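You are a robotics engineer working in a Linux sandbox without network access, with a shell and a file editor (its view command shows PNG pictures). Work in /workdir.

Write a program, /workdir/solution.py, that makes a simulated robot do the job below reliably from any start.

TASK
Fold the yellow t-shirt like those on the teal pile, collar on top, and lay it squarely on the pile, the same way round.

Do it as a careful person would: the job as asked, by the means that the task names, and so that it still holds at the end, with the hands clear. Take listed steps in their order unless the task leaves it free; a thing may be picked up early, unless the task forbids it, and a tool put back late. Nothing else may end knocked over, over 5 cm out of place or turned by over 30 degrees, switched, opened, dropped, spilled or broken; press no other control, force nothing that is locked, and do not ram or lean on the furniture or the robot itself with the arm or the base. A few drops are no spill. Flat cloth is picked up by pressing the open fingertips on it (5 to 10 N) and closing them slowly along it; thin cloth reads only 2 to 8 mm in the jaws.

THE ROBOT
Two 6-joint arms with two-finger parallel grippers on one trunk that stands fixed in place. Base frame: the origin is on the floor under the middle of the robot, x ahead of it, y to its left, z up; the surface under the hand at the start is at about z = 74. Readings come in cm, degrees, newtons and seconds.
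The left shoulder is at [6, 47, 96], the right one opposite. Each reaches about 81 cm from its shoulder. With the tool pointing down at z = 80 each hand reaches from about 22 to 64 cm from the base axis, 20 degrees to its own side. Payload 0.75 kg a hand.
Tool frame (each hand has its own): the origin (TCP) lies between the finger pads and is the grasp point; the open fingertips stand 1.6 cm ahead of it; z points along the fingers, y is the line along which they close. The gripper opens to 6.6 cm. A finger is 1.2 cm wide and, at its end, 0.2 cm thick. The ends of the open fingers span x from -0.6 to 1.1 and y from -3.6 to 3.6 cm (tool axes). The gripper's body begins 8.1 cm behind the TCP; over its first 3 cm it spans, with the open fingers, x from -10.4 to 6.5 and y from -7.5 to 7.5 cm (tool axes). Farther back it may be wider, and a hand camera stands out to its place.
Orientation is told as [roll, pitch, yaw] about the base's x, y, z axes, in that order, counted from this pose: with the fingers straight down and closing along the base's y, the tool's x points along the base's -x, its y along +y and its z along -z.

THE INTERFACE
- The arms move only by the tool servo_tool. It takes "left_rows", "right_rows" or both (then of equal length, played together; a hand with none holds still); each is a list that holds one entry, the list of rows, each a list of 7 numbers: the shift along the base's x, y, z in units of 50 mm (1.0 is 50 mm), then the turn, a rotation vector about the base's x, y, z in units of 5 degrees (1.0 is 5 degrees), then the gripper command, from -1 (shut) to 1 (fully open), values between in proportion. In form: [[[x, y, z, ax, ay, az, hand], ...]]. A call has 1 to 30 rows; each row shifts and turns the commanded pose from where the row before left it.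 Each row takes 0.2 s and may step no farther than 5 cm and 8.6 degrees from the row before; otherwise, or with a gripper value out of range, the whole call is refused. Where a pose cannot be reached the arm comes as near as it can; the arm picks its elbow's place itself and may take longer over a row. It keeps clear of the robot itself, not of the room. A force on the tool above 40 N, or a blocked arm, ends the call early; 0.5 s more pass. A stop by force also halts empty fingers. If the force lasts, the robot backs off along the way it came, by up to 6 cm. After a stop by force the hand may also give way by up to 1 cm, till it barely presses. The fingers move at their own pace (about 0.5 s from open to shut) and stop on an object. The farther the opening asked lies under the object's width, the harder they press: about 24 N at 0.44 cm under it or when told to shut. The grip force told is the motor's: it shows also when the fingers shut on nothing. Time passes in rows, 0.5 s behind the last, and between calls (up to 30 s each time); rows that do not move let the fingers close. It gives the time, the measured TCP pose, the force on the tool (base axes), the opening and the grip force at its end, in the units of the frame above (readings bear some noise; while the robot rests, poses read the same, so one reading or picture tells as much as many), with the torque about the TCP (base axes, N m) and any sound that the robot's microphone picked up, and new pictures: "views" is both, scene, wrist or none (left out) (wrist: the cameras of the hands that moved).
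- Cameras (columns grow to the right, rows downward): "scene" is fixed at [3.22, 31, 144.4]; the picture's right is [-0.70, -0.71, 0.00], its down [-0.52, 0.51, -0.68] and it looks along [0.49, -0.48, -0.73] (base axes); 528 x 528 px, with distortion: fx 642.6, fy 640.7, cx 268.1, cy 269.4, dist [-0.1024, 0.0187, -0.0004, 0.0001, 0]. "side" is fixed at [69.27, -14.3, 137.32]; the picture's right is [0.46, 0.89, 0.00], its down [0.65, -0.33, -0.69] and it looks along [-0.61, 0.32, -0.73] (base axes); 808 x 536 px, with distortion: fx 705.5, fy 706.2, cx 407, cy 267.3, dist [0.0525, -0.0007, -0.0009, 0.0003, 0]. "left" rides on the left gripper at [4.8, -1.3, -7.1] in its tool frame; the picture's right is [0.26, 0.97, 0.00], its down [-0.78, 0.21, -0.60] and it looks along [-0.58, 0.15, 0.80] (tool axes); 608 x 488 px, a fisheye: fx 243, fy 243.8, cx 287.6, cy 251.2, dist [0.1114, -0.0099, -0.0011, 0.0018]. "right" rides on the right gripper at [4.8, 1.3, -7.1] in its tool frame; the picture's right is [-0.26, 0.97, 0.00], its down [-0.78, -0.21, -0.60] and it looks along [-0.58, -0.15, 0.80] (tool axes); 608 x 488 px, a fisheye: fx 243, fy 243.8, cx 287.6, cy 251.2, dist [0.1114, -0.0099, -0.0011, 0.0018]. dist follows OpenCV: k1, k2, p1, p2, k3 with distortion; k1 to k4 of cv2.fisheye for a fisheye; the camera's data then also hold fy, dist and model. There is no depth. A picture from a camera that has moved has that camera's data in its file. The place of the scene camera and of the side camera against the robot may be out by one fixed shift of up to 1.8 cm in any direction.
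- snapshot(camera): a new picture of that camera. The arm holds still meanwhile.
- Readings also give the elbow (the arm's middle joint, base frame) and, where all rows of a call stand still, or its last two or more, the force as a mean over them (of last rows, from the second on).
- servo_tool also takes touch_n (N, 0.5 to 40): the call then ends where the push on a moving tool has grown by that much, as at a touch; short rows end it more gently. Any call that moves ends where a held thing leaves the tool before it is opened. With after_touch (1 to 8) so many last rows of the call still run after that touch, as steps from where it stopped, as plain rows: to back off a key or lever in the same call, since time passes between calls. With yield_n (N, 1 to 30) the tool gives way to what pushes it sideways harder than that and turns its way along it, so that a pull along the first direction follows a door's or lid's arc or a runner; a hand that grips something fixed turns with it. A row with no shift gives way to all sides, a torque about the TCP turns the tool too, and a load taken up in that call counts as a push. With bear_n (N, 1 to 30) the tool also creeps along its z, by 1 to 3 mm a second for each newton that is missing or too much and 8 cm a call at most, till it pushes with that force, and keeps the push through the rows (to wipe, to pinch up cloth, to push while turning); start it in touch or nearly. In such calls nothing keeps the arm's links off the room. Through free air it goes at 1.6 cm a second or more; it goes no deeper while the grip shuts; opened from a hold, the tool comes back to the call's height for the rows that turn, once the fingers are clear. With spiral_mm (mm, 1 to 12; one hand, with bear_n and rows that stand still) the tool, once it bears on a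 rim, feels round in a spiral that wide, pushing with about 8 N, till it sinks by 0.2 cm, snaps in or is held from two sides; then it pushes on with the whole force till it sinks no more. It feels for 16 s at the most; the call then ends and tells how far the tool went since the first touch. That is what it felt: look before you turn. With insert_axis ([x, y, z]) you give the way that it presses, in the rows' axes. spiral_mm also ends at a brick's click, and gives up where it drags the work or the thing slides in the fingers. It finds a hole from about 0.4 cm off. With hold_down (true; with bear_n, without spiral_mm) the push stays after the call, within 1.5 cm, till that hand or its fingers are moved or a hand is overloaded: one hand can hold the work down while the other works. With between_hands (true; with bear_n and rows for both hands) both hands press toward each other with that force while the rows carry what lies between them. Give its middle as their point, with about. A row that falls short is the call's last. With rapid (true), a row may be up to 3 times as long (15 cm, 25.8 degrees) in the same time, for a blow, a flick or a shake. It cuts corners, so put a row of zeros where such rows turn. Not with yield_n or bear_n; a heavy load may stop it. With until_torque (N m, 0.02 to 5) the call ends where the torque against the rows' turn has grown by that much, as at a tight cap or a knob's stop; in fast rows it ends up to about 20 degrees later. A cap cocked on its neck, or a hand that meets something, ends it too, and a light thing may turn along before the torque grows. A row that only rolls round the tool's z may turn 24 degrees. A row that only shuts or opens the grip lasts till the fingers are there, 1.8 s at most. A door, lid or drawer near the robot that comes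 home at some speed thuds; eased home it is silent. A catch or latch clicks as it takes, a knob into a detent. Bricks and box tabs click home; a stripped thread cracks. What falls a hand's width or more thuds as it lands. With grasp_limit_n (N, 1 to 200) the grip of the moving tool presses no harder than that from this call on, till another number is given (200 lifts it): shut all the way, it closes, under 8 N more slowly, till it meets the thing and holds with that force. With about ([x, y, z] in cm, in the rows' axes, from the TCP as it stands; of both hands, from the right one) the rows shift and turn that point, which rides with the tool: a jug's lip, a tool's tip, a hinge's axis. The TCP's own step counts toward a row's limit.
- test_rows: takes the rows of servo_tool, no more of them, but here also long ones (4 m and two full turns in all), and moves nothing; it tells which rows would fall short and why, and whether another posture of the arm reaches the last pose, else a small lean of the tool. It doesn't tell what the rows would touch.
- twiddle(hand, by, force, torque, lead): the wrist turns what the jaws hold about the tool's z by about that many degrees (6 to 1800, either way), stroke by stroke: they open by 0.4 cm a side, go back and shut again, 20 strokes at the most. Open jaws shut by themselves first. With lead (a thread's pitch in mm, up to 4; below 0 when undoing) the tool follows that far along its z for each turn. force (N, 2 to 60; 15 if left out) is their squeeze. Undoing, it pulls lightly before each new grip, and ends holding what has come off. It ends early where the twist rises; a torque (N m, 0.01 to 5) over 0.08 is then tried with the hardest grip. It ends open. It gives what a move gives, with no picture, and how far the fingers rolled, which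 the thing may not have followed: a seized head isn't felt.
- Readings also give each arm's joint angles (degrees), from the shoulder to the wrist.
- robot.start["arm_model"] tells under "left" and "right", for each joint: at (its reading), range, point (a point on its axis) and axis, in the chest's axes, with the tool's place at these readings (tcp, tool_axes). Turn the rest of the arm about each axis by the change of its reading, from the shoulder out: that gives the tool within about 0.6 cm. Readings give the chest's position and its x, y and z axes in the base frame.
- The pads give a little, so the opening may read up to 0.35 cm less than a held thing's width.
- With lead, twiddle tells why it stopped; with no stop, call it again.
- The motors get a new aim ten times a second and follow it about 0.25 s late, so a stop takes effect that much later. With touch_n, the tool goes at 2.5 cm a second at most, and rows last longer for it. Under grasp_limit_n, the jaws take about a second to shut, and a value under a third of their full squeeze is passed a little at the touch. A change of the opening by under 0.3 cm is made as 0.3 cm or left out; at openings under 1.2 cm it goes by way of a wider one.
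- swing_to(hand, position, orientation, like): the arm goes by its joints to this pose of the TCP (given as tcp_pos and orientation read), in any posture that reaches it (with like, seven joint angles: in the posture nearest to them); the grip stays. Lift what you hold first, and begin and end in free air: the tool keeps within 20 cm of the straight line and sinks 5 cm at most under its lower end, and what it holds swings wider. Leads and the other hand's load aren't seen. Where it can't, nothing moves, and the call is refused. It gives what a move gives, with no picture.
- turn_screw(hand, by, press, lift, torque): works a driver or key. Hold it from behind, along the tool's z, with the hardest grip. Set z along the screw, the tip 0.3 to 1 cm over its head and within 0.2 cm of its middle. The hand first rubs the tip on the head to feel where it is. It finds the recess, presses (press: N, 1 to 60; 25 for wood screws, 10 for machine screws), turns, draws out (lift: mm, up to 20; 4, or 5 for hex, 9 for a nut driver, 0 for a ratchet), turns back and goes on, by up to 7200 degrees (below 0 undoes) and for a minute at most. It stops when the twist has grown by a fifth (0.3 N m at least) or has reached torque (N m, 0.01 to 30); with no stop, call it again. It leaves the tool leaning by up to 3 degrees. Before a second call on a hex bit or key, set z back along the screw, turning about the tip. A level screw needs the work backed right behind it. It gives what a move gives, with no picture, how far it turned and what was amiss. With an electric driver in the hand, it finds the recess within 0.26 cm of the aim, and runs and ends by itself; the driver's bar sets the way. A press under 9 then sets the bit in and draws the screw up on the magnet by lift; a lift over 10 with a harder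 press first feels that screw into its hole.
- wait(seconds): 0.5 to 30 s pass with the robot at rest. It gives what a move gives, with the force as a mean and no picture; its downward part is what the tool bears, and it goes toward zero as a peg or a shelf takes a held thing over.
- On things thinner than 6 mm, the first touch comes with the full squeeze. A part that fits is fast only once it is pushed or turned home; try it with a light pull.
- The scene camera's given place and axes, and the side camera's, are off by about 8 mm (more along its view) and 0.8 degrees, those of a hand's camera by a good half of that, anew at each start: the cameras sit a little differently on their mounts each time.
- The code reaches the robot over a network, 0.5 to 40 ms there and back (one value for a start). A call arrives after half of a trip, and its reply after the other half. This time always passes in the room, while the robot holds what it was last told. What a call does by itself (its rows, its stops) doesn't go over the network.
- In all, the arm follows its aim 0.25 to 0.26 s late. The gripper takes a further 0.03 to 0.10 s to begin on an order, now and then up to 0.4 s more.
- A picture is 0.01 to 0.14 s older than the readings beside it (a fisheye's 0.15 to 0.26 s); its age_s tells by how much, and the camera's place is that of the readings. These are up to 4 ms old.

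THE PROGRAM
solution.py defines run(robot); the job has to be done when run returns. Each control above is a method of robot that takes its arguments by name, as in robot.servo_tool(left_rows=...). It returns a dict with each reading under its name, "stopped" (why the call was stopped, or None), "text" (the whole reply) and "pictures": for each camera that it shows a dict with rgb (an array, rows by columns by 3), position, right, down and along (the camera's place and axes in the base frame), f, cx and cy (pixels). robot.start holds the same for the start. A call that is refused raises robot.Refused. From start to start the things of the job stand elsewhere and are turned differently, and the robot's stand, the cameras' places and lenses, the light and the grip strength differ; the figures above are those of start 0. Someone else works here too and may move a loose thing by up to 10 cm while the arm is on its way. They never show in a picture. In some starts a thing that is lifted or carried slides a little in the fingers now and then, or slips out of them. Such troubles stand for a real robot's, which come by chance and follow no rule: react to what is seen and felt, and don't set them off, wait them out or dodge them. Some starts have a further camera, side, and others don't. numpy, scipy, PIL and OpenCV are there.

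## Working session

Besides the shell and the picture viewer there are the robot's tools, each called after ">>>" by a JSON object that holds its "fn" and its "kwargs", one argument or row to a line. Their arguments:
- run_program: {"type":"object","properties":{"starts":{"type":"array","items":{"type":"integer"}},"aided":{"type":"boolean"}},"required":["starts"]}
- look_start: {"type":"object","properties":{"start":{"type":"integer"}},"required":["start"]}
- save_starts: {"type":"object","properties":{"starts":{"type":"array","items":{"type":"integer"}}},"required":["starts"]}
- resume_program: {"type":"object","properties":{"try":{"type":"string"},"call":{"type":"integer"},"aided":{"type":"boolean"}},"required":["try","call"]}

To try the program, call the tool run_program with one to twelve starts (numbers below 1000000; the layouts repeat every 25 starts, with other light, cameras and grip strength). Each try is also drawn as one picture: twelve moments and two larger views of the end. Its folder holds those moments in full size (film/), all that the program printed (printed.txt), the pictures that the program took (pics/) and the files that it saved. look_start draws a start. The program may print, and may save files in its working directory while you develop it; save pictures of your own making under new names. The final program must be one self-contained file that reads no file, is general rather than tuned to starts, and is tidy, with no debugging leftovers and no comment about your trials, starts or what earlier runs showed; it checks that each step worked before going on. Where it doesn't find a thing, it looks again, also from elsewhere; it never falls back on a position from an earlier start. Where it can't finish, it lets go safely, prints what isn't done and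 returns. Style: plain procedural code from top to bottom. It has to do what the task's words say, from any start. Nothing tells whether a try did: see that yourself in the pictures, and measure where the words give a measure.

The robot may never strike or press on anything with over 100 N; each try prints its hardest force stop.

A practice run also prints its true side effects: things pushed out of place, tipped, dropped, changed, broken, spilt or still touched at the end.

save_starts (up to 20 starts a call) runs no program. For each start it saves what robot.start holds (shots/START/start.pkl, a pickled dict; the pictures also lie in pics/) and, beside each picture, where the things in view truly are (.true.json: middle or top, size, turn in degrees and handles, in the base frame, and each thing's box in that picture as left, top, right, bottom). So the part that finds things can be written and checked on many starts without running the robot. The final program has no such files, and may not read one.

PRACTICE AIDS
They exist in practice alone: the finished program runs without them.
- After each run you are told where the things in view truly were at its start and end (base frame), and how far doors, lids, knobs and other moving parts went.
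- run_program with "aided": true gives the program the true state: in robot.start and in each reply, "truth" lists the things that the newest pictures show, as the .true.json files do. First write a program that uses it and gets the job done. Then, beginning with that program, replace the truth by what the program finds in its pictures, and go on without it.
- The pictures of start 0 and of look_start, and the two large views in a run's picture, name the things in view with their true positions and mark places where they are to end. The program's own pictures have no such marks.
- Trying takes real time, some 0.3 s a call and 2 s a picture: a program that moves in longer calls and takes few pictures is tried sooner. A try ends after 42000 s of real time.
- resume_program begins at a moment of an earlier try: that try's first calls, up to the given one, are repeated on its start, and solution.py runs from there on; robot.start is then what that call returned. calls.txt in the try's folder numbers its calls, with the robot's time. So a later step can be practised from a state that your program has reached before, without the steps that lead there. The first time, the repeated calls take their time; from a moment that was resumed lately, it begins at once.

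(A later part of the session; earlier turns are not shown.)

```bash
cd /workdir && ls && ls runs | tail && wc -l src/*.py solution.py && cat dev/build.sh
```

```text
dev
pics
runs
shots
solution.py
src
start0
024_start1
024_start15
024_start18
024_start19
024_start20
024_start21
024_start3
024_start4
025_start21
026_start21
   212 src/a_arm.py
   277 src/b_see.py
   344 src/c_fold.py
   225 src/d_pile.py
  1171 solution.py
  2229 total
#!/bin/sh
# build.sh overlay.py : dev build;  build.sh : final build
cd /workdir; cat src/[a-z]_*.py > solution.py
[ -n "$1" ] && cat dev/hooks.py "$1" >> solution.py
python3 -c "import ast;ast.parse(open('/workdir/solution.py').read())" && wc -l solution.py
```

```bash
cd /workdir && cat src/a_arm.py src/b_see.py
```

```text
"""Fold the yellow t-shirt like those on the teal pile and lay it on the pile.

Lengths are in cm and angles in degrees. A hand's place is seven numbers: the fingertips' x, y, z,
the heading, the lean of the fingers towards it, their tilt along the closing line, and the opening.
"""
import re

import cv2
import numpy as np
from scipy.optimize import least_squares
from scipy.spatial.transform import Rotation

HANDS = ('left', 'right')
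SIDE = {'left': 1, 'right': -1}
TABLE = 74.0
FULL_OPENING = 6.6
TIP = 1.6                      # fingertips ahead of the TCP
WRIST = 21.6                   # wrist centre behind the fingertips
WRIST_REACH = 58.0             # of the wrist centre from the shoulder
ARM_LENGTH = 60.6
LOWEST_UPPER_ARM = 12.5
MOST_LEAN = 47
DOWN = np.diag([-1.0, 1.0, -1.0])
JOINTS = [0, 1, 3, 4, 5, 6]    # the readings that belong to a joint
DROOP = np.array([0.0, 0.45, 0.35, 0.0, 0.0, 0.0])       # a joint settles this far past its command
FRICTION = np.array([0.12, 1.0, 0.55, 0.2, 0.3, 0.0])    # and trails it by this much
# Spread of an arm's flaws: camera turn (3) and shift (3), joint offsets (6), sag of three joints.
FLAW_SPREAD = np.array([0.5] * 3 + [0.6] * 3 + [1.5] * 3 + [3.0] * 3 + [1.0] * 3)


# ---------------------------------------------------------------- the arms

def turn(vector):
    return Rotation.from_rotvec(vector, degrees=True).as_matrix()


def turn_between(old, new):
    return Rotation.from_matrix(new @ old.T).as_rotvec(degrees=True)


def direction(angle):
    return np.array([np.cos(np.radians(angle)), np.sin(np.radians(angle))])


def bearing(vector):
    return np.degrees(np.arctan2(vector[1], vector[0]))


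def read_pose(reading, hand):
    axes = Rotation.from_euler('xyz', reading[hand + '_orientation'], degrees=True).as_matrix() @ DOWN
    return np.array(reading[hand + '_tcp_pos']), axes


def read_joints(reading, hand):
    return np.array(reading[hand + '_joint angles'])[JOINTS]


def make_arm(start, hand):
    model = start['arm_model'][hand]
    chest = np.array(start['chest position'])
    axes = np.array(model['axis'])[JOINTS]
    tcp, tool = read_pose(start, hand)
    return {'at': np.array(model['at'])[JOINTS], 'range': np.array(model['range'])[JOINTS],
            'points': np.array(model['point'])[JOINTS] + chest,
            'axes': axes / np.linalg.norm(axes, axis=1)[:, None], 'tcp': tcp, 'tool': tool,
            'flaws': np.zeros(len(FLAW_SPREAD)), 'trail': np.zeros(6), 'yellow limits': [],
            'place': np.r_[tcp + TIP * tool[:, 2], 0, 0, 0, FULL_OPENING]}


def chain(arm, joints):
    """The TCP, the tool's axes, and for each joint its axis and the TCP's motion per radian."""
    rotation, shift, axes, points = np.eye(3), np.zeros(3), [], []
    for axis, point, step in zip(arm['axes'], arm['points'], turn(arm['axes'] * (joints - arm['at'])[:, None])):
        axes.append(rotation @ axis)
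        points.append(rotation @ point + shift)
        shift = shift + rotation @ (point - step @ point)
        rotation = rotation @ step
    tcp = rotation @ arm['tcp'] + shift
    return tcp, rotation @ arm['tool'], np.array(axes), np.cross(axes, tcp - np.array(points))


def joint_error(flaws, motion):
    """How far the joints truly stand from their readings."""
    error = flaws[6:12].copy()
    error[[1, 2, 4]] -= flaws[12:15] * motion[[1, 2, 4], 2] / [50, 30, 20]
    return error


def tool_axes(place):
    return Rotation.from_euler('ZYX', [place[3], -place[4], place[5]], degrees=True).as_matrix() @ DOWN


def within_reach(arm, tip, tool):
    """Whether the arm gets its fingertips there with the elbow bent and the shoulder short of its stop."""
    wrist = tip - WRIST * tool[:, 2] - arm['points'][1]
    span = np.linalg.norm(wrist)
    if span > WRIST_REACH:
        return False
    upper_arm = np.degrees(np.arcsin(wrist[2] / span) + np.arccos(span / ARM_LENGTH))
    return upper_arm + arm['flaws'][7] + 1.4 * arm['flaws'][12] > LOWEST_UPPER_ARM


def lean_to_reach(rig, hand, place):
    """The place, leaning along its heading as much as the arm needs to get there."""
    arm, place = rig[hand], np.array(place, float)
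    away = np.sign(direction(place[3]) @ (place[:2] - arm['points'][1, :2]))
    while not within_reach(arm, place[:3], tool_axes(place)) and away * place[4] < MOST_LEAN:
        place[4] += 0.5 * away
    return place


def pose_at(arm, place):
    """The TCP and the tool's axes at a place, leaning away from the shoulder if the arm needs it."""
    tool = tool_axes(place)
    step = turn(np.r_[0.5 * direction(bearing(place[:2] - arm['points'][1, :2]) - 90), 0])
    while not within_reach(arm, place[:3], tool) and tool[2, 2] < -0.6:
        tool = step @ tool
    return place[:3] - TIP * tool[:, 2], tool


def joints_for(arm, place, joints):
    """The joint readings, near the given ones, at which the hand truly is at this place."""
    goal, goal_tool = pose_at(arm, place)
    for _ in range(40):
        tcp, tool, axes, motion = chain(arm, joints)
        miss = np.r_[goal - tcp, 20 * np.radians(turn_between(tool, goal_tool))]
        if np.abs(miss).max() < 0.005:
            break
        slope = np.r_[motion.T, 20 * axes.T]
        step = np.degrees(np.linalg.solve(slope.T @ slope + 0.5 * np.eye(6), slope.T @ miss))
        joints = np.clip(joints + step * min(1, 10 / np.abs(step).max()), *(arm['range'] + [3, -3]).T)
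    return joints - joint_error(arm['flaws'], motion)


def fingertips(rig, hand):
    """Where the fingertips truly are."""
    arm, joints = rig[hand], read_joints(rig['now'], hand)
    tcp, tool = chain(arm, joints + joint_error(arm['flaws'], chain(arm, joints)[3]))[:2]
    return tcp + TIP * tool[:, 2]


def grip_command(opening):
    return float(np.clip(2 * opening / FULL_OPENING - 1, -1, 1))


def rows_along(rig, hand, places):
    """Rows that lead the hand from where it is through the places, allowing for droop and friction."""
    arm = rig[hand]
    joints = read_joints(rig['now'], hand)
    tcp, tool = chain(arm, joints - DROOP + FRICTION * arm['trail'])[:2]
    rows = []
    for place in places:
        ahead = joints_for(arm, place, joints)
        arm['trail'] = np.clip(arm['trail'] + (ahead - joints) / 0.3, -1, 1)
        next_tcp, next_tool = chain(arm, ahead - DROOP + FRICTION * arm['trail'])[:2]
        rows.append([*(next_tcp - tcp) / 5, *turn_between(tool, next_tool) / 5, grip_command(place[6])])
        joints, tcp, tool = ahead, next_tcp, next_tool
    return np.array(rows)


def play(rig, rows, **options):
    """Play each hand's rows in one call. Gives the number of rows that ran."""
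    rig['now'] = rig['robot'].servo_tool(**{hand + '_rows': [r.tolist()] for hand, r in rows.items()}, **options)
    last = re.search(r'(?:out of reach[^\n]*?|stopped in )row (\d+)', rig['now']['text'])
    return int(last.group(1)) if last else len(next(iter(rows.values())))


def follow(rig, paths, pace, **options):
    """Lead each hand through its list of places, by at most pace cm a row. Gives how many of them were reached."""
    paths = {hand: np.array([rig[hand]['place'], *path], float) for hand, path in paths.items()}
    legs = np.array([np.diff(path, axis=0) for path in paths.values()])
    sizes = np.maximum(np.linalg.norm(legs[..., :3], axis=2) / pace, np.linalg.norm(legs[..., 3:6], axis=2) / 7.5)
    counts = np.maximum(np.ceil(sizes.max(axis=0)), 1).astype(int)
    places = {hand: np.concatenate([np.linspace(a, b, n + 1)[1:] for a, b, n in zip(path, path[1:], counts)])
              for hand, path in paths.items()}
    done = 0
    while done < counts.sum():
        rows = {hand: rows_along(rig, hand, way[done:done + 30]) for hand, way in places.items()}
        sizes = [np.maximum(np.linalg.norm(r[:, :3], axis=1) / 0.98, np.linalg.norm(r[:, 3:6], axis=1) / 1.7)
                 for r in rows.values()]
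        parts = np.clip(np.ceil(np.max(sizes, axis=0)), 1, 30).astype(int)
        ends = np.cumsum(parts)
        count = ends[ends <= 30][-1]
        rows = {hand: np.repeat(np.c_[r[:, :6] / parts[:, None], r[:, 6]], parts, axis=0)[:count]
                for hand, r in rows.items()}
        done += 1 + np.searchsorted(ends, play(rig, rows, **options))
        for hand, way in places.items():
            rig[hand]['place'] = way[done - 1]
        if rig['now']['stopped'] or 'the other arm' in rig['now']['text']:
            settle(rig, places)
            return np.searchsorted(np.cumsum(counts), done)
    return len(counts)


def settle(rig, hands):
    """Take where the fingertips have got to as the place that the hands go on from."""
    for hand in hands:
        rig[hand]['place'] = np.r_[fingertips(rig, hand), rig[hand]['place'][3:]]


def move(rig, paths, pace=4.0, **options):
    """Follow the paths to their end."""
    if follow(rig, paths, pace, **options) < len(next(iter(paths.values()))):
        raise RuntimeError('an arm was stopped on its way')


def changed(place, **changes):
    """A copy of a place with some of its numbers set anew."""
    place = np.array(place, float)
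    for name, value in changes.items():
        place[('x', 'y', 'z', 'heading', 'lean', 'tilt', 'opening').index(name)] = value
    return place


# ---------------------------------------------------------------- the hand cameras

def colour_masks(rgb, limits):
    """Which pixels show yellow cloth, bare wood and teal cloth. The first pictures add to the limits for yellow."""
    image = cv2.GaussianBlur(rgb.astype(np.float32), (0, 0), 1.0) + 3
    red, green, blue = np.moveaxis(np.log(image), 2, 0)
    warm = (image.max(axis=2) > 70) & (red - green > -0.03) & (red - blue > 0.15)
    yellowness = np.clip((2 * green - red - blue) * 200 + 60, 0, 255).astype(np.uint8)
    if len(limits) < 5 and warm.any():
        limits.append(cv2.threshold(yellowness[warm], 0, 255, cv2.THRESH_OTSU)[0])
    limit = np.median(limits or 255)
    teal = (image.max(axis=2) > 25) & (red - green < -0.2)
    return large_patches(warm & (yellowness > limit)), warm & (yellowness <= limit), large_patches(teal)


def large_patches(mask):
    mask = cv2.morphologyEx(mask.astype(np.uint8), cv2.MORPH_OPEN, np.ones((3, 3), np.uint8))
    _, labels, stats, _ = cv2.connectedComponentsWithStats(mask)
    return (stats[:, cv2.CC_STAT_AREA] > 300)[labels] & (mask > 0)


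def border_pixels(inside, outside):
    """Pixels on the border of one mask, where it meets the other and nothing hides it."""
    hidden = cv2.morphologyEx((~inside & ~outside).astype(np.uint8), cv2.MORPH_OPEN, np.ones((3, 3), np.uint8))
    hidden[[0, -1]] = hidden[:, [0, -1]] = 1
    cross = cv2.getStructuringElement(cv2.MORPH_CROSS, (3, 3))
    border = cv2.morphologyEx(inside.astype(np.uint8), cv2.MORPH_GRADIENT, cross) > 0
    return np.argwhere(border & (cv2.dilate(hidden, np.ones((9, 9), np.uint8)) == 0))[:, ::-1].astype(float)


def pixel_rays(picture, pixels):
    """Unit rays, in the camera's own axes, through pixels of a fisheye picture."""
    flat = (pixels - [picture['cx'], picture['cy']]) / [picture['f'], picture['fy']]
    radius = np.linalg.norm(flat, axis=1) + 1e-9
    angle = radius.copy()
    for _ in range(20):
        angle = radius / np.polyval([*picture['dist'][::-1], 1], angle ** 2)
    return np.c_[flat * (np.sin(angle) / radius)[:, None], np.cos(angle)]


def take_view(rig, hand):
    picture = rig['robot'].snapshot(camera=hand)['pictures'][hand]
    return make_view(rig, hand, picture, rig['now'])


def make_view(rig, hand, picture, reading):
    tcp, tool = read_pose(reading, hand)
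    joints = read_joints(reading, hand)
    yellow, wood, teal = colour_masks(picture['rgb'], rig[hand]['yellow limits'])
    axes = np.array([picture['right'], picture['down'], picture['along']])
    view = {'hand': hand, 'picture': picture, 'joints': joints, 'motion': chain(rig[hand], joints)[3],
            'mount': (np.array(picture['position']) - tcp) @ tool, 'axes': axes @ tool,
            'yellow': yellow, 'wood': wood, 'teal': teal}
    for name, inside, outside in (('yellow', yellow, wood | teal), ('teal', teal, wood | yellow)):
        rays = pixel_rays(picture, border_pixels(inside, outside))
        view[name + ' rays'] = rays[rays @ axes[:, 2] < -0.4]
    return view


def camera_pose(rig, view, flaws=None):
    """The true place and axes (as rows) of the camera that took a view."""
    arm = rig[view['hand']]
    flaws = arm['flaws'] if flaws is None else flaws
    tcp, tool = chain(arm, view['joints'] + joint_error(flaws, view['motion']))[:2]
    return tcp + tool @ (view['mount'] + flaws[3:6]), view['axes'] @ (tool @ turn(flaws[:3])).T


def on_level(camera, rays, height):
    """Where rays meet a level plane, and how many cm there a pixel's error makes."""
    origin, axes = camera
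    rays = rays @ axes
    distance = (height - origin[2]) / rays[:, 2]
    return origin[:2] + rays[:, :2] * distance[:, None], distance / np.sqrt(np.abs(rays[:, 2])) / 243


def pixels_of(rig, view, points):
    origin, axes = camera_pose(rig, view)
    picture, local = view['picture'], (points - origin) @ axes.T
    radius = np.hypot(local[..., 0], local[..., 1]) + 1e-9
    angle = np.arctan2(radius, local[..., 2])
    scale = angle * np.polyval([*picture['dist'][::-1], 1], angle ** 2) / radius
    pixels = local[..., :2] * scale[..., None] * [picture['f'], picture['fy']] + [picture['cx'], picture['cy']]
    return pixels.astype(np.float32)


def share_of(rig, views, colour, points):
    """For each point, the share of the views seeing it in which it has the colour (nan if none does)."""
    votes = np.zeros((2, *points.shape[:-1]))
    for view in views:
        pixels = pixels_of(rig, view, points)
        for vote, mask in zip(votes, (view[colour], view['yellow'] | view['wood'] | view['teal'])):
            vote += cv2.remap(mask.astype(np.uint8), pixels, None, cv2.INTER_NEAREST)
    return votes[0] / np.where(votes[1] > 0, votes[1], np.nan)


def patch_of(rig, views, colour, height):
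    """The points, half a cm apart, of the largest patch of a colour on the table; None if there is none."""
    grid = np.stack(np.meshgrid(np.arange(12, 85, 0.5), np.arange(-75, 55, 0.5), [height], indexing='ij'), -1)[:, :, 0]
    mask = (np.nan_to_num(share_of(rig, views, colour, grid)) > 0.5).astype(np.uint8)
    count, labels, stats, _ = cv2.connectedComponentsWithStats(mask)
    if count < 2 or stats[1:, cv2.CC_STAT_AREA].max() < 600:
        return None
    return grid[labels == 1 + stats[1:, cv2.CC_STAT_AREA].argmax()][:, :2]


def to_table(frame, points):
    """Points given along and across a frame (x, y, angle), in the base frame."""
    points = np.asarray(points, float)
    return frame[:2] + points[..., :1] * direction(frame[2]) + points[..., 1:2] * direction(frame[2] + 90)


def to_frame(frame, points):
    return (points - frame[:2]) @ np.array([direction(frame[2]), direction(frame[2] + 90)]).T


def beyond(polygon, points):
    """Distance of points from a clockwise polygon's edge, positive outside."""
    sides = np.roll(polygon, -1, axis=0) - polygon
    offsets = points[:, None] - polygon
    along = np.clip((offsets * sides).sum(axis=2) / ((sides ** 2).sum(axis=1) + 1e-9), 0, 1)
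    offsets = offsets - along[..., None] * sides
    nearest = np.linalg.norm(offsets, axis=2).argmin(axis=1)
    offsets, sides = offsets[np.arange(len(points)), nearest], sides[nearest]
    return np.linalg.norm(offsets, axis=1) * np.sign(sides[:, 0] * offsets[:, 1] - sides[:, 1] * offsets[:, 0])


def robust_fit(misses, guess, spread):
    """The numbers near a guess that make the misses (in pixels) small, whatever a few stray ones say."""
    def cost(steps, scale):
        miss = misses(guess + steps * spread) / scale
        return np.r_[np.sign(miss) * np.sqrt(np.log1p(miss ** 2)) * scale / 1.5, steps]

    steps = np.zeros(len(guess))
    for scale in (15, 4, 1.5):
        steps = least_squares(cost, steps, args=(scale,), max_nfev=12).x
    return guess + steps * spread


def some(rays, count):
    return rays[::max(1, len(rays) // count)]


def edge_points(rig, views, colour, height):
    """Points on the edges of the cloth of a colour, and how far out each may be."""
    found = [on_level(camera_pose(rig, view), some(view[colour + ' rays'], 200), height) for view in views]
    points, grain = (np.concatenate(part) for part in zip(*found))
    return points, grain + 0.1


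def edge_near(rig, views, point, outward, height):
    """The point on the yellow cloth's edge that lies nearest to a given one along an outward direction."""
    steps = np.arange(-3, 3, 0.1)
    sideways = np.array([-outward[1], outward[0]]) * np.array([-0.3, 0, 0.3])[:, None, None]
    points = np.concatenate([point + steps[:, None] * outward + sideways, np.full((3, len(steps), 1), height)], axis=2)
    votes = np.nan_to_num(share_of(rig, views, 'yellow', points) - 0.5).sum(axis=0)
    return point + steps[np.argmax(np.cumsum(votes) - 0.02 * np.abs(steps))] * outward


# ---------------------------------------------------------------- the shirt

# Half the outline of a t-shirt, along it from the hem and across it from its middle.
HEM, ARMPIT, CUFF_LOW, CUFF_HIGH, SHOULDER, COLLAR = range(6)
HALF_SHIRT = np.array([[0, 16.9], [26.9, 16.9], [25.2, 20.8], [34.7, 26.8], [40.4, 17.2], [45.0, 6.1],
                       [46.0, 5.7], [44.6, 3.0], [44.35, 0]])
WAIST = 22.0
CLOTH = TABLE + 0.2
FINGER_CORNERS = np.array([[0.85, -3.33], [0.85, 3.33]])     # in the tool's x and y


def shirt_outline(half):
    return np.r_[half, half[-2::-1] * [1, -1]]


def rough_frame(patch, outline, angles):
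    """The frame, at one of the angles, in which an outline best covers a patch."""
    moments = cv2.moments(outline.astype(np.float32))
    middle = np.array([moments['m10'], moments['m01']]) / moments['m00']
    frames = [np.r_[patch.mean(axis=0) - to_table(np.array([0, 0, angle]), middle), angle] for angle in angles]
    return min(frames, key=lambda frame: np.maximum(beyond(outline, to_frame(frame, patch[::7])), 0).sum())


def finger_rays(views):
    """Rays to the two corners of the open fingertips that are nearest to the camera of these views."""
    view = views[0]
    bright = cv2.GaussianBlur(np.max([each['picture']['rgb'].max(axis=2) for each in views], axis=0), (0, 0), 0.7)
    rays = pixel_rays(view['picture'], np.argwhere(bright < 0.55 * np.percentile(bright, 80))[:, ::-1].astype(float))
    rays = rays[rays @ view['axes'][:, 2] > 0.5]
    x, y = on_level((view['mount'], view['axes']), rays, TIP)[0].T
    return rays[[np.argmax(np.where((side * y > 0) & (x < 4), x - 0.7 * np.abs(y), -np.inf)) for side in (-1, 1)]]


def calibrate(rig, views, frame):
    """Fit both arms' flaws and the flat shirt's frame and size to the views. Gives frame, half outline, miss."""
    rays = [some(view['yellow rays'], 60) for view in views]
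    own = {hand: [view for view in views if view['hand'] == hand] for hand in HANDS}
    corners = {hand: finger_rays(own[hand]) for hand in HANDS}

    def misses(numbers):
        flaws = dict(zip(HANDS, numbers[5:].reshape(2, -1)))
        found = [on_level(camera_pose(rig, view, flaws[view['hand']]), r, CLOTH) for view, r in zip(views, rays)]
        points, grain = (np.concatenate(part) for part in zip(*found))
        result = [beyond(shirt_outline(HALF_SHIRT * numbers[3:5]), to_frame(numbers, points)) / grain]
        for hand, (view, *_) in own.items():
            camera = view['mount'] + flaws[hand][3:6], view['axes'] @ turn(flaws[hand][:3]).T
            result += [(on_level(camera, corners[hand], TIP)[0] - FINGER_CORNERS).ravel() / 0.08] * 8
        return np.concatenate(result)

    guess = np.r_[frame, 1, 1, np.zeros(2 * len(FLAW_SPREAD))]
    numbers = robust_fit(misses, guess, np.r_[5, 5, 10, 0.01, 0.01, FLAW_SPREAD, FLAW_SPREAD])
    for hand, flaws in zip(HANDS, numbers[5:].reshape(2, -1)):
        rig[hand]['flaws'] = flaws
    return numbers[:3], HALF_SHIRT * numbers[3:5], np.percentile(np.abs(misses(numbers)), 75)


def look_from(rig, places):
    """Take each hand to its place and give what its camera sees there."""
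    move(rig, {hand: [place, place] for hand, place in places.items()})
    return [take_view(rig, hand) for hand in places]


def mirrored(x, y, z, heading, lean):
    """A place for the left hand and its mirror image for the right."""
    return {hand: np.array([x, side * y, z, side * heading, lean, 0, FULL_OPENING]) for hand, side in SIDE.items()}


SURVEY = [(34, 17, 100, 10, 10), (47, 15, 91, 35, 0), (54, 12, 92, -35, 30), (31, 13, 88, -70, 20),
          (30, 17, 94, 20, -10), (44, 15, 98, -15, 15)]


def survey(rig):
    """Look over the table, and measure the arms' flaws against the flat shirt. Gives the shirt and the views."""
    for offset in (0, 0, 12):
        views = [view for x, y, *more in SURVEY for view in look_from(rig, mirrored(x + offset / 2, y + offset, *more))]
        patch = patch_of(rig, views, 'yellow', CLOTH)
        if patch is None:
            continue
        frame, half, miss = calibrate(rig, views, rough_frame(patch, shirt_outline(HALF_SHIRT), range(-180, 180, 5)))
        if miss < 2.5:
            return {'frame': frame, 'half': half, 'folds': {}, 'leftmost': to_table(frame, half[CUFF_HIGH])[1]}, views
    raise RuntimeError('the yellow shirt was not found lying flat')


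def folded_outline(half, folds):
    """The shirt's outline with its sides folded in; folds gives a side's distance at hem, waist and shoulder."""
    halves = []
    for side in (1, -1):
        points = half
        if side in folds:
            near, middle, far = folds[side]
            shoulder = np.interp(far, half[[COLLAR, SHOULDER], 1], half[[COLLAR, SHOULDER], 0])
            points = np.r_[[[0, near], [WAIST, middle], [shoulder, far]], half[COLLAR:]]
        halves.append(points * [1, side])
    return np.r_[halves[0], halves[1][-2::-1]]


def locate_shirt(rig, views, half, frame, folds):
    """Fit the frame and the fold lines of the shirt to the views. Gives frame, folds and the miss."""
    points, grain = edge_points(rig, views, 'yellow', CLOTH + 0.15 * len(folds))

    def unpack(numbers):
        return numbers[:3], dict(zip(folds, numbers[3:].reshape(-1, 3)))

    def misses(numbers):
        return beyond(folded_outline(half, unpack(numbers)[1]), to_frame(numbers, points)) / grain

    guess = np.r_[frame, np.ravel(list(folds.values()))]
    numbers = robust_fit(misses, guess, np.r_[5, 5, 10, np.full(3 * len(folds), 0.5)])
    return (*unpack(numbers), np.percentile(np.abs(misses(numbers)), 75))


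def lies_as_seen(rig, views, outline, height):
    """Whether the yellow edges near the hands are where an outline on the table says."""
    points, grain = edge_points(rig, views, 'yellow', height)
    near = grain < 0.22
    return near.sum() > 20 and np.percentile(np.abs(beyond(outline, points[near])), 60) < 1.3
```

```bash
cd /workdir && cat src/c_fold.py
```

```text
# ---------------------------------------------------------------- folded garments

PILE_TOP = TABLE + 4.2
PILE_EDGE = PILE_TOP - 1.4     # the height at which the top shirt is widest
PACKET_EDGE = 1.0              # and that of the folded yellow shirt above what it lies on


def rectangle(size):
    return np.array([[1, 1], [1, -1], [-1, -1], [-1, 1]]) * np.asarray(size) / 2


def collar_shape(size):
    """The outline of a folded shirt with its collar ahead."""
    half = size * np.array([[-0.5, 0.43], [-0.455, 0.5], [0.41, 0.5], [0.5, 0.25], [0.455, 0.125]])
    return np.r_[half, half[::-1] * [1, -1]]


def fit_box(points, grain, shape, frame, size):
    """The frame and size, near the given ones, at which an outline fits edge points, and how badly it does."""
    def misses(numbers):
        return beyond(shape(numbers[3:]), to_frame(numbers, points)) / grain

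    numbers = robust_fit(misses, np.r_[frame, size], np.array([4, 4, 8, 2, 2]))
    return {'frame': numbers[:3], 'size': numbers[3:], 'miss': np.log1p(misses(numbers) ** 2).mean()}


def look_over(rig, spot):
    """Views of a spot from three sides, by the right hand."""
    lift_hands(rig)
    move(rig, {'left': [REST['left']]})
    views = []
    for heading in (0, -70, -130):
        x, y = spot - 3 * direction(heading)
        views += look_from(rig, {'right': np.array([max(x, 30), y, 98, heading, -5, 0, FULL_OPENING])})
    return views


def locate_pile(rig, spot):
    """The frame, towards the collar, and the size of the teal pile near a spot."""
    for _ in range(4):
        views = look_over(rig, spot)
        patch = patch_of(rig, views, 'teal', PILE_EDGE)
        if patch is None:
            spot = np.array([spot[0], max(spot[1] - 15, -60)])
            continue
        middle, size, angle = cv2.minAreaRect(patch.astype(np.float32))
        if np.linalg.norm(middle - spot) < 6:
            angle = (angle + 90 * (size[0] < size[1]) + 90) % 180 - 90
            points, grain = edge_points(rig, views, 'teal', PILE_EDGE)
            fits = [fit_box(points, grain, collar_shape, [*middle, angle + flip], sorted(size)[::-1]) for flip in (0, 180)]
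            pile = min(fits, key=lambda fit: fit['miss'])
            if pile['miss'] < 1.5:
                return {**pile, 'size': pile['size'] + 1}
        spot = np.array(middle)
    raise RuntimeError('the teal pile was not found')


# ---------------------------------------------------------------- handling cloth

HAND_ON = {1: 'left', -1: 'right'}
REST = mirrored(36, 23, 95, 0, 0)
CLEAR = 87.0                   # fingertips this high pass over everything on the table
NEAREST = 22.0                 # fingertips on the table keep this far ahead, or the hand meets the robot's stand
TUNE = dict(hem_depth=2.2, hem_fold=1.0, hem_push=1.0, hem_end=0, hem_follow=1.4, hem_land=1.4,
            cuff_depth=2.6, cuff_fold=1.4, cuff_push=2.5, cuff_share=0.6, cuff_down=0.5,
            heading=45, inset=2.3, down=3.2, opening=4.3, end=120, push=3.0, over=3.0, low=2.5, hem_x=25,
            spread=0.5, peel=8, skew=0.5, corner=45, corner_inset=2.3, corner_down=2.3, corner_opening=4.3, climb=6, corner_push=2, lag=1.4)


def lift_hands(rig):
    low = {hand: [changed(rig[hand]['place'], z=CLEAR)] for hand in HANDS if rig[hand]['place'][2] < CLEAR - 2}
    if low:
        move(rig, low)


def rest(rig):
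    """Take each hand back to its own side, from where both can go anywhere without crossing."""
    lift_hands(rig)
    move(rig, {hand: [place] for hand, place in REST.items()})


def look_over_shirt(rig):
    rest(rig)
    return [view for spot in ((30, 15, 97, 0, -3), (50, 12, 97, -10, 8)) for view in look_from(rig, mirrored(*spot))]


def relocate(rig, shirt):
    """Look at the shirt, wherever it now lies, and bring its frame and fold lines up to date."""
    for _ in range(3):
        views = look_over_shirt(rig)
        fits = [locate_shirt(rig, views, shirt['half'], shirt['frame'], shirt['folds'])]
        patch = patch_of(rig, views, 'yellow', CLOTH)
        if fits[0][2] > 3 and patch is not None:
            frame = rough_frame(patch, folded_outline(shirt['half'], shirt['folds']), shirt['frame'][2] + np.arange(-45, 46, 5))
            fits.append(locate_shirt(rig, views, shirt['half'], frame, shirt['folds']))
        frame, folds, miss = min(fits, key=lambda fit: fit[2])
        if miss < 8:
            shirt.update(frame=frame, folds=folds, outline=to_table(frame, folded_outline(shirt['half'], folds)))
            return views
    raise RuntimeError('the shirt has lost its shape')


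def press_down(rig, places, force):
    """Set the fingertips on the cloth and bear on it, allowing for the way that they creep outward then."""
    creep = {hand: 0.06 * force * direction(bearing(place[:2] - rig[hand]['points'][1, :2]))
             for hand, place in places.items()}
    for rises, pace in (((6, 2), 4), ((0.2,), 1)):
        move(rig, {hand: [place + np.r_[-creep[hand], rise, 0, 0, 0, 0] for rise in rises]
                   for hand, place in places.items()}, pace)
    rows = {hand: np.array([[0] * 6 + [grip_command(place[6])]] * 5) for hand, place in places.items()}
    play(rig, rows, bear_n=force, insert_axis=[0, 0, -1])


def holding(rig, hand):
    return rig['now'][hand + '_opening'] > 0.06


def pinch(rig, places, points):
    """Press the open fingers on the cloth, shut them while each hand slides to its point, and lift."""
    press_down(rig, places, 7)
    rows = {hand: np.array([[*(points[hand] - place[:2]) / 30, 0, 0, 0, 0, grip_command(opening)]
                            for opening in np.linspace(place[6], 0, 7)[1:]] + [[0] * 6 + [-1]])
            for hand, place in places.items()}
    done = play(rig, rows, bear_n=7, insert_axis=[0, 0, -1])
    if done < 7:
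        play(rig, {hand: r[done:] for hand, r in rows.items()}, bear_n=7, insert_axis=[0, 0, -1])
    for hand, place in places.items():
        rig[hand]['place'] = np.r_[fingertips(rig, hand), place[3:6], 0]
    follow(rig, {hand: [changed(rig[hand]['place'], x=max(points[hand][0], NEAREST + 0.5), z=place[2] + 3.3)]
                 for hand, place in places.items()}, 1.8)


def make_grip(point, edges, heading, lean, opening, outer, height=CLOTH, follow=(0, 0)):
    """How to pinch: at a point, which lies inside edges given as (bearing outward, distance).

    The finger on the outer side (1 for left of the heading, -1 for right, 0 for both) does the closing.
    """
    return {'point': point, 'edges': edges, 'heading': heading, 'lean': lean, 'opening': opening, 'outer': outer,
            'height': height, 'follow': np.array(follow)}


def grip_place(rig, hand, grip, deeper):
    opening = grip['opening'] + deeper
    middle = grip['point'] + grip['outer'] * opening / 2 * direction(grip['heading'] + 90)
    return lean_to_reach(rig, hand, [*middle, grip['height'], grip['heading'], grip['lean'], 0, opening])


def take_hold(rig, grips, outline):
    """Look closely at each grip's edges and pinch there; a hand that comes up empty tries farther in.

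    Gives False, with nothing touched, if the cloth no longer lies within its outline.
    """
    empty = dict(grips)
    for attempt, deeper in enumerate((0, 0.4, 0.8, 0.4, 1.2)):
        views = look_from(rig, {hand: changed(grip_place(rig, hand, grip, deeper), z=CLEAR + 2, opening=FULL_OPENING)
                                for hand, grip in empty.items()})
        height = np.mean([grip['height'] for grip in empty.values()]) + 0.1
        if attempt == 0 and outline is not None and not lies_as_seen(rig, views, outline, height):
            return False
        for grip in empty.values():
            for angle, distance in grip['edges']:
                edge = edge_near(rig, views, grip['point'] + distance * direction(angle), direction(angle), height)
                grip['point'] = edge - (distance + deeper) * direction(angle)
            grip['deeper'] = deeper
        pinch(rig, {hand: grip_place(rig, hand, grip, deeper) for hand, grip in empty.items()},
              {hand: grip['point'] + grip['follow'] for hand, grip in empty.items()})
        empty = {hand: grip for hand, grip in grips.items() if not holding(rig, hand)}
        if not empty:
            return True
    raise RuntimeError('the cloth could not be picked up')


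def carry(rig, paths, pace):
    """Move with the cloth in hand."""
    move(rig, paths, pace)
    if not all(holding(rig, hand) for hand in paths):
        raise RuntimeError('the cloth slipped out of the fingers')


def let_go(rig, pushes):
    """Open the fingers while each hand pushes on, which unrolls what it held, and lift it away."""
    paths = {}
    for hand, push in pushes.items():
        place, push = rig[hand]['place'], np.r_[push, np.zeros(5)]
        paths[hand] = [changed(place + share * push, opening=opening) for share, opening in ((0.3, 1.3), (0.7, 2.6))]
        paths[hand] += [changed(place + push, opening=2.6), changed(place + push, opening=2.6, z=CLEAR)]
    if follow(rig, paths, 3) < 4:
        for hand in pushes:
            opened = changed(rig[hand]['place'], opening=2.6)
            follow(rig, {hand: [opened, opened, changed(opened, z=CLEAR), REST[hand]]}, 3)


def slide_shirt(rig, shirt, goal):
    """Draw the shirt over the table to a new frame, with two shut hands pressed on its leading side."""
    frame = shirt['frame']
    side = 1 if to_table(goal, [24, 0])[1] > to_table(frame, [24, 0])[1] else -1
    folded = side in shirt['folds']
    spots = {HAND_ON[-side]: ([9, side * (5.5 if folded else 10)], side * 85),
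             HAND_ON[side]: ([39, side * 5.5] if folded else [36, side * 15], -side * 25)}
    starts = {}
    for hand, (spot, heading) in spots.items():
        ends = [lean_to_reach(rig, hand, [*to_table(f, spot), CLOTH, heading, 0, 0, 0]) for f in (frame, goal)]
        starts[hand] = changed(ends[0], lean=max(end[4] for end in ends))
    rest(rig)
    move(rig, {hand: [changed(start, z=CLEAR)] for hand, start in starts.items()})
    press_down(rig, starts, 4)
    ways = {hand: to_table(goal, spots[hand][0]) - fingertips(rig, hand)[:2] for hand in starts}
    count = min(int(max(map(np.linalg.norm, ways.values())) / 1.2) + 2, 30)
    rows = {hand: np.array([[*(way + 0.4 * way / np.linalg.norm(way)) / count / 5, 0, 0, 0, 0, -1]] * count)
            for hand, way in ways.items()}
    play(rig, rows, bear_n=4, insert_axis=[0, 0, -1])
    settle(rig, starts)
    shirt['frame'] = np.array(goal, float)


# ---------------------------------------------------------------- the side folds

HEM_REACH = 3.8                # the hem's middle lies this far from the side being folded, for the far arm to reach
CHEST = 31.0                   # along the shirt, where the sleeves come to lie
HAND_ROOM = 3.5                # the left cuff is drawn in by this much, as furniture may stand right beside it


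def working_frame(shirt, side, pile):
    """Where the shirt should lie for both hands to reach a side, clear of the pile and of things on the left."""
    frame, half = shirt['frame'], shirt['half']
    angle = frame[2] - np.clip(frame[2], -4, 4)
    goal = np.array([20.5 + max(0, side * half[HEM, 1] * direction(angle)[1]), -side * HEM_REACH, angle])
    if 1 not in shirt['folds']:
        goal[1] -= max(0, to_table(goal, half[CUFF_HIGH])[1] - shirt['leftmost'] + HAND_ROOM * (side > 0))
    outline = folded_outline(half, shirt['folds'])
    while beyond(rectangle(pile['size']), to_frame(pile['frame'], to_table(goal, outline))).min() < 1.5:
        goal[1] += 0.25
    return goal


def bring_in_reach(rig, shirt, side, pile):
    """Slide the shirt, if need be, until a side can be folded."""
    for _ in range(3):
        relocate(rig, shirt)
        frame, goal = shirt['frame'], working_frame(shirt, side, pile)
        room = side < 0 or to_table(frame, shirt['half'][CUFF_HIGH])[1] < shirt['leftmost'] - HAND_ROOM + 1
        near = np.abs(np.diff([to_table(f, [[0, 0], [CHEST, 0]]) for f in (frame, goal)], axis=0)).max() < 1.5
        if room and (near or side * frame[1] < -0.5 and -side * to_table(frame, [CHEST, 0])[1] < 7.5):
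            return
        slide_shirt(rig, shirt, goal)
    raise RuntimeError('the shirt could not be drawn within reach')


def side_grips(shirt, side):
    """The grips at the cuff, for the hand on that side, and at the hem's corner, for the other."""
    frame, half, mirror = shirt['frame'], shirt['half'], np.array([1, side])
    heading, depth = frame[2] + side * bearing(half[CUFF_HIGH] - half[CUFF_LOW]), TUNE['cuff_depth']
    point = to_table(frame, [1 - TUNE['cuff_share'], TUNE['cuff_share']] @ half[[CUFF_LOW, CUFF_HIGH]] * mirror) - depth * direction(heading + side * 90)
    cuff = make_grip(point, [(heading + side * 90, depth)], heading, 20 * (side > 0), depth + 1, side)
    depth = TUNE['hem_depth']
    point = to_table(frame, [1, side * (half[HEM, 1] - depth)])
    point += max(0, NEAREST - point[0]) * direction(frame[2])
    heading = -side * np.interp(side * point[1], [11, 14.5], [45, 60])
    opening = (depth + 0.7) / np.cos(np.radians(heading - frame[2]))
    hem = make_grip(point, [(frame[2] + side * 90, depth)], heading, -25, opening, side, follow=TUNE['hem_follow'] * direction(frame[2]))
    return {HAND_ON[side]: cuff, HAND_ON[-side]: hem}


def fold_side(rig, shirt, side, pile):
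    """Turn one side of the shirt, with its sleeve, over onto the back."""
    same, other = HAND_ON[side], HAND_ON[-side]
    for _ in range(3):
        bring_in_reach(rig, shirt, side, pile)
        frame, grips, edge = shirt['frame'], side_grips(shirt, side), pile['size'][1] / 2
        lines = {same: edge + TUNE['cuff_fold'], other: edge + TUNE['hem_fold']}
        radii = {hand: side * to_frame(frame, grip['point'])[1] - lines[hand] for hand, grip in grips.items()}
        rest(rig)
        if take_hold(rig, grips, shirt['outline']):
            break
    else:
        raise RuntimeError('the shirt did not stay where it was seen')
    inward = direction(frame[2] - side * 90)
    starts = {hand: rig[hand]['place'][3:5] for hand in grips}
    ends = {same: np.array([2 * frame[2] - starts[same][0], 8]), other: np.array([-side * TUNE['hem_end'], -12])}
    heights = {same: 1.6 + 0.7 * len(shirt['folds']), other: 1.5}
    swings = {same: 0.8, other: 1.0}
    slack = {same: -TUNE['cuff_down'], other: TUNE['hem_land']}

    def on_arc(hand, angle):
        radius, share = radii[hand] - 0.9 * grips[hand]['deeper'], np.clip((angle - 30) / 120, 0, 1)
        x, y = grips[hand]['point'] + radius * (1 - direction(angle)[0]) * inward + slack[hand] * direction(frame[2])
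        height = CLOTH + heights[hand] + swings[hand] * radius * direction(angle)[1]
        return np.array([max(x, NEAREST), y, height, *(starts[hand] * (1 - share) + share * ends[hand]), 0, 0])

    carry(rig, {hand: [on_arc(hand, angle) for angle in range(50, 151, 20)] for hand in grips}, 2.5)
    carry(rig, {hand: [on_arc(hand, angle) for angle in (165, 180)] for hand in grips}, 1.5)
    let_go(rig, {same: TUNE['cuff_push'] * inward, other: TUNE['hem_push'] * inward})
    shirt['folds'][side] = np.full(3, edge - 0.3)


def fold_sides(rig, shirt, pile):
    """Fold both sides in, first the one that is in reach, which leaves a strip."""
    first = -1 if shirt['frame'][1] > 0.5 else 1
    for side in (first, -first):
        fold_side(rig, shirt, side, pile)


# ---------------------------------------------------------------- the fold in half

def shoulder_grips(shirt):
    """The grips that take each shoulder together with the side folded onto it."""
    frame, half, grips = shirt['frame'], shirt['half'], {}
    for hand, side in SIDE.items():
        across = shirt['folds'][side][2] - TUNE['inset']
        along = np.interp(across, half[[COLLAR, SHOULDER], 1], half[[COLLAR, SHOULDER], 0]) - TUNE['down']
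        edges = [(frame[2], TUNE['down']), (frame[2] + side * 90, TUNE['inset']), (frame[2], TUNE['down'])]
        grips[hand] = make_grip(to_table(frame, [along, side * across]), edges, frame[2] - side * TUNE['heading'], 35,
                                TUNE['opening'], side, CLOTH + 0.2)
    return grips


def fold_in_half(rig, shirt):
    """Take the strip by its shoulders, draw it clear of the stand and peel the chest over onto the lower half."""
    for _ in range(3):
        relocate(rig, shirt)
        grips = shoulder_grips(shirt)
        if take_hold(rig, grips, shirt['outline']):
            break
    else:
        raise RuntimeError('the shirt did not stay where it was seen')
    half = shirt['half']
    held = {hand: to_frame(shirt['frame'], grip['point']) for hand, grip in grips.items()}
    draw = max(1, TUNE['hem_x'] - shirt['frame'][0])
    frame = shirt['frame'] = np.r_[to_table(shirt['frame'], [draw, 0]), shirt['frame'][2]]
    paths = {}
    for hand, side in SIDE.items():
        along, across = held[hand] + [0, side * TUNE['spread']]
        landing = half[COLLAR, 0] - along - TUNE['over']
        stations = ((along, 3, TUNE['heading']), (along - 2.5, 5.5, TUNE['heading']), (along - 8, TUNE['peel'], 65),
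                    (along - 20, TUNE['peel'], 90), (landing + 9, TUNE['peel'] - 1, TUNE['end']),
                    (landing + 3.5, 5, TUNE['end']), (landing, TUNE['low'], TUNE['end']))
        paths[hand] = [np.array([*to_table(frame, [ahead, across]), CLOTH + height, frame[2] - side * heading, 35, 0, 0])
                       for ahead, height, heading in stations]
    carry(rig, {hand: path[:5] for hand, path in paths.items()}, 2.5)
    carry(rig, {hand: path[5:] for hand, path in paths.items()}, 1.5)
    let_go(rig, {hand: TUNE['push'] * direction(frame[2] + 180 - side * TUNE['skew'] * (TUNE['end'] - 90))
                 for hand, side in SIDE.items()})
```

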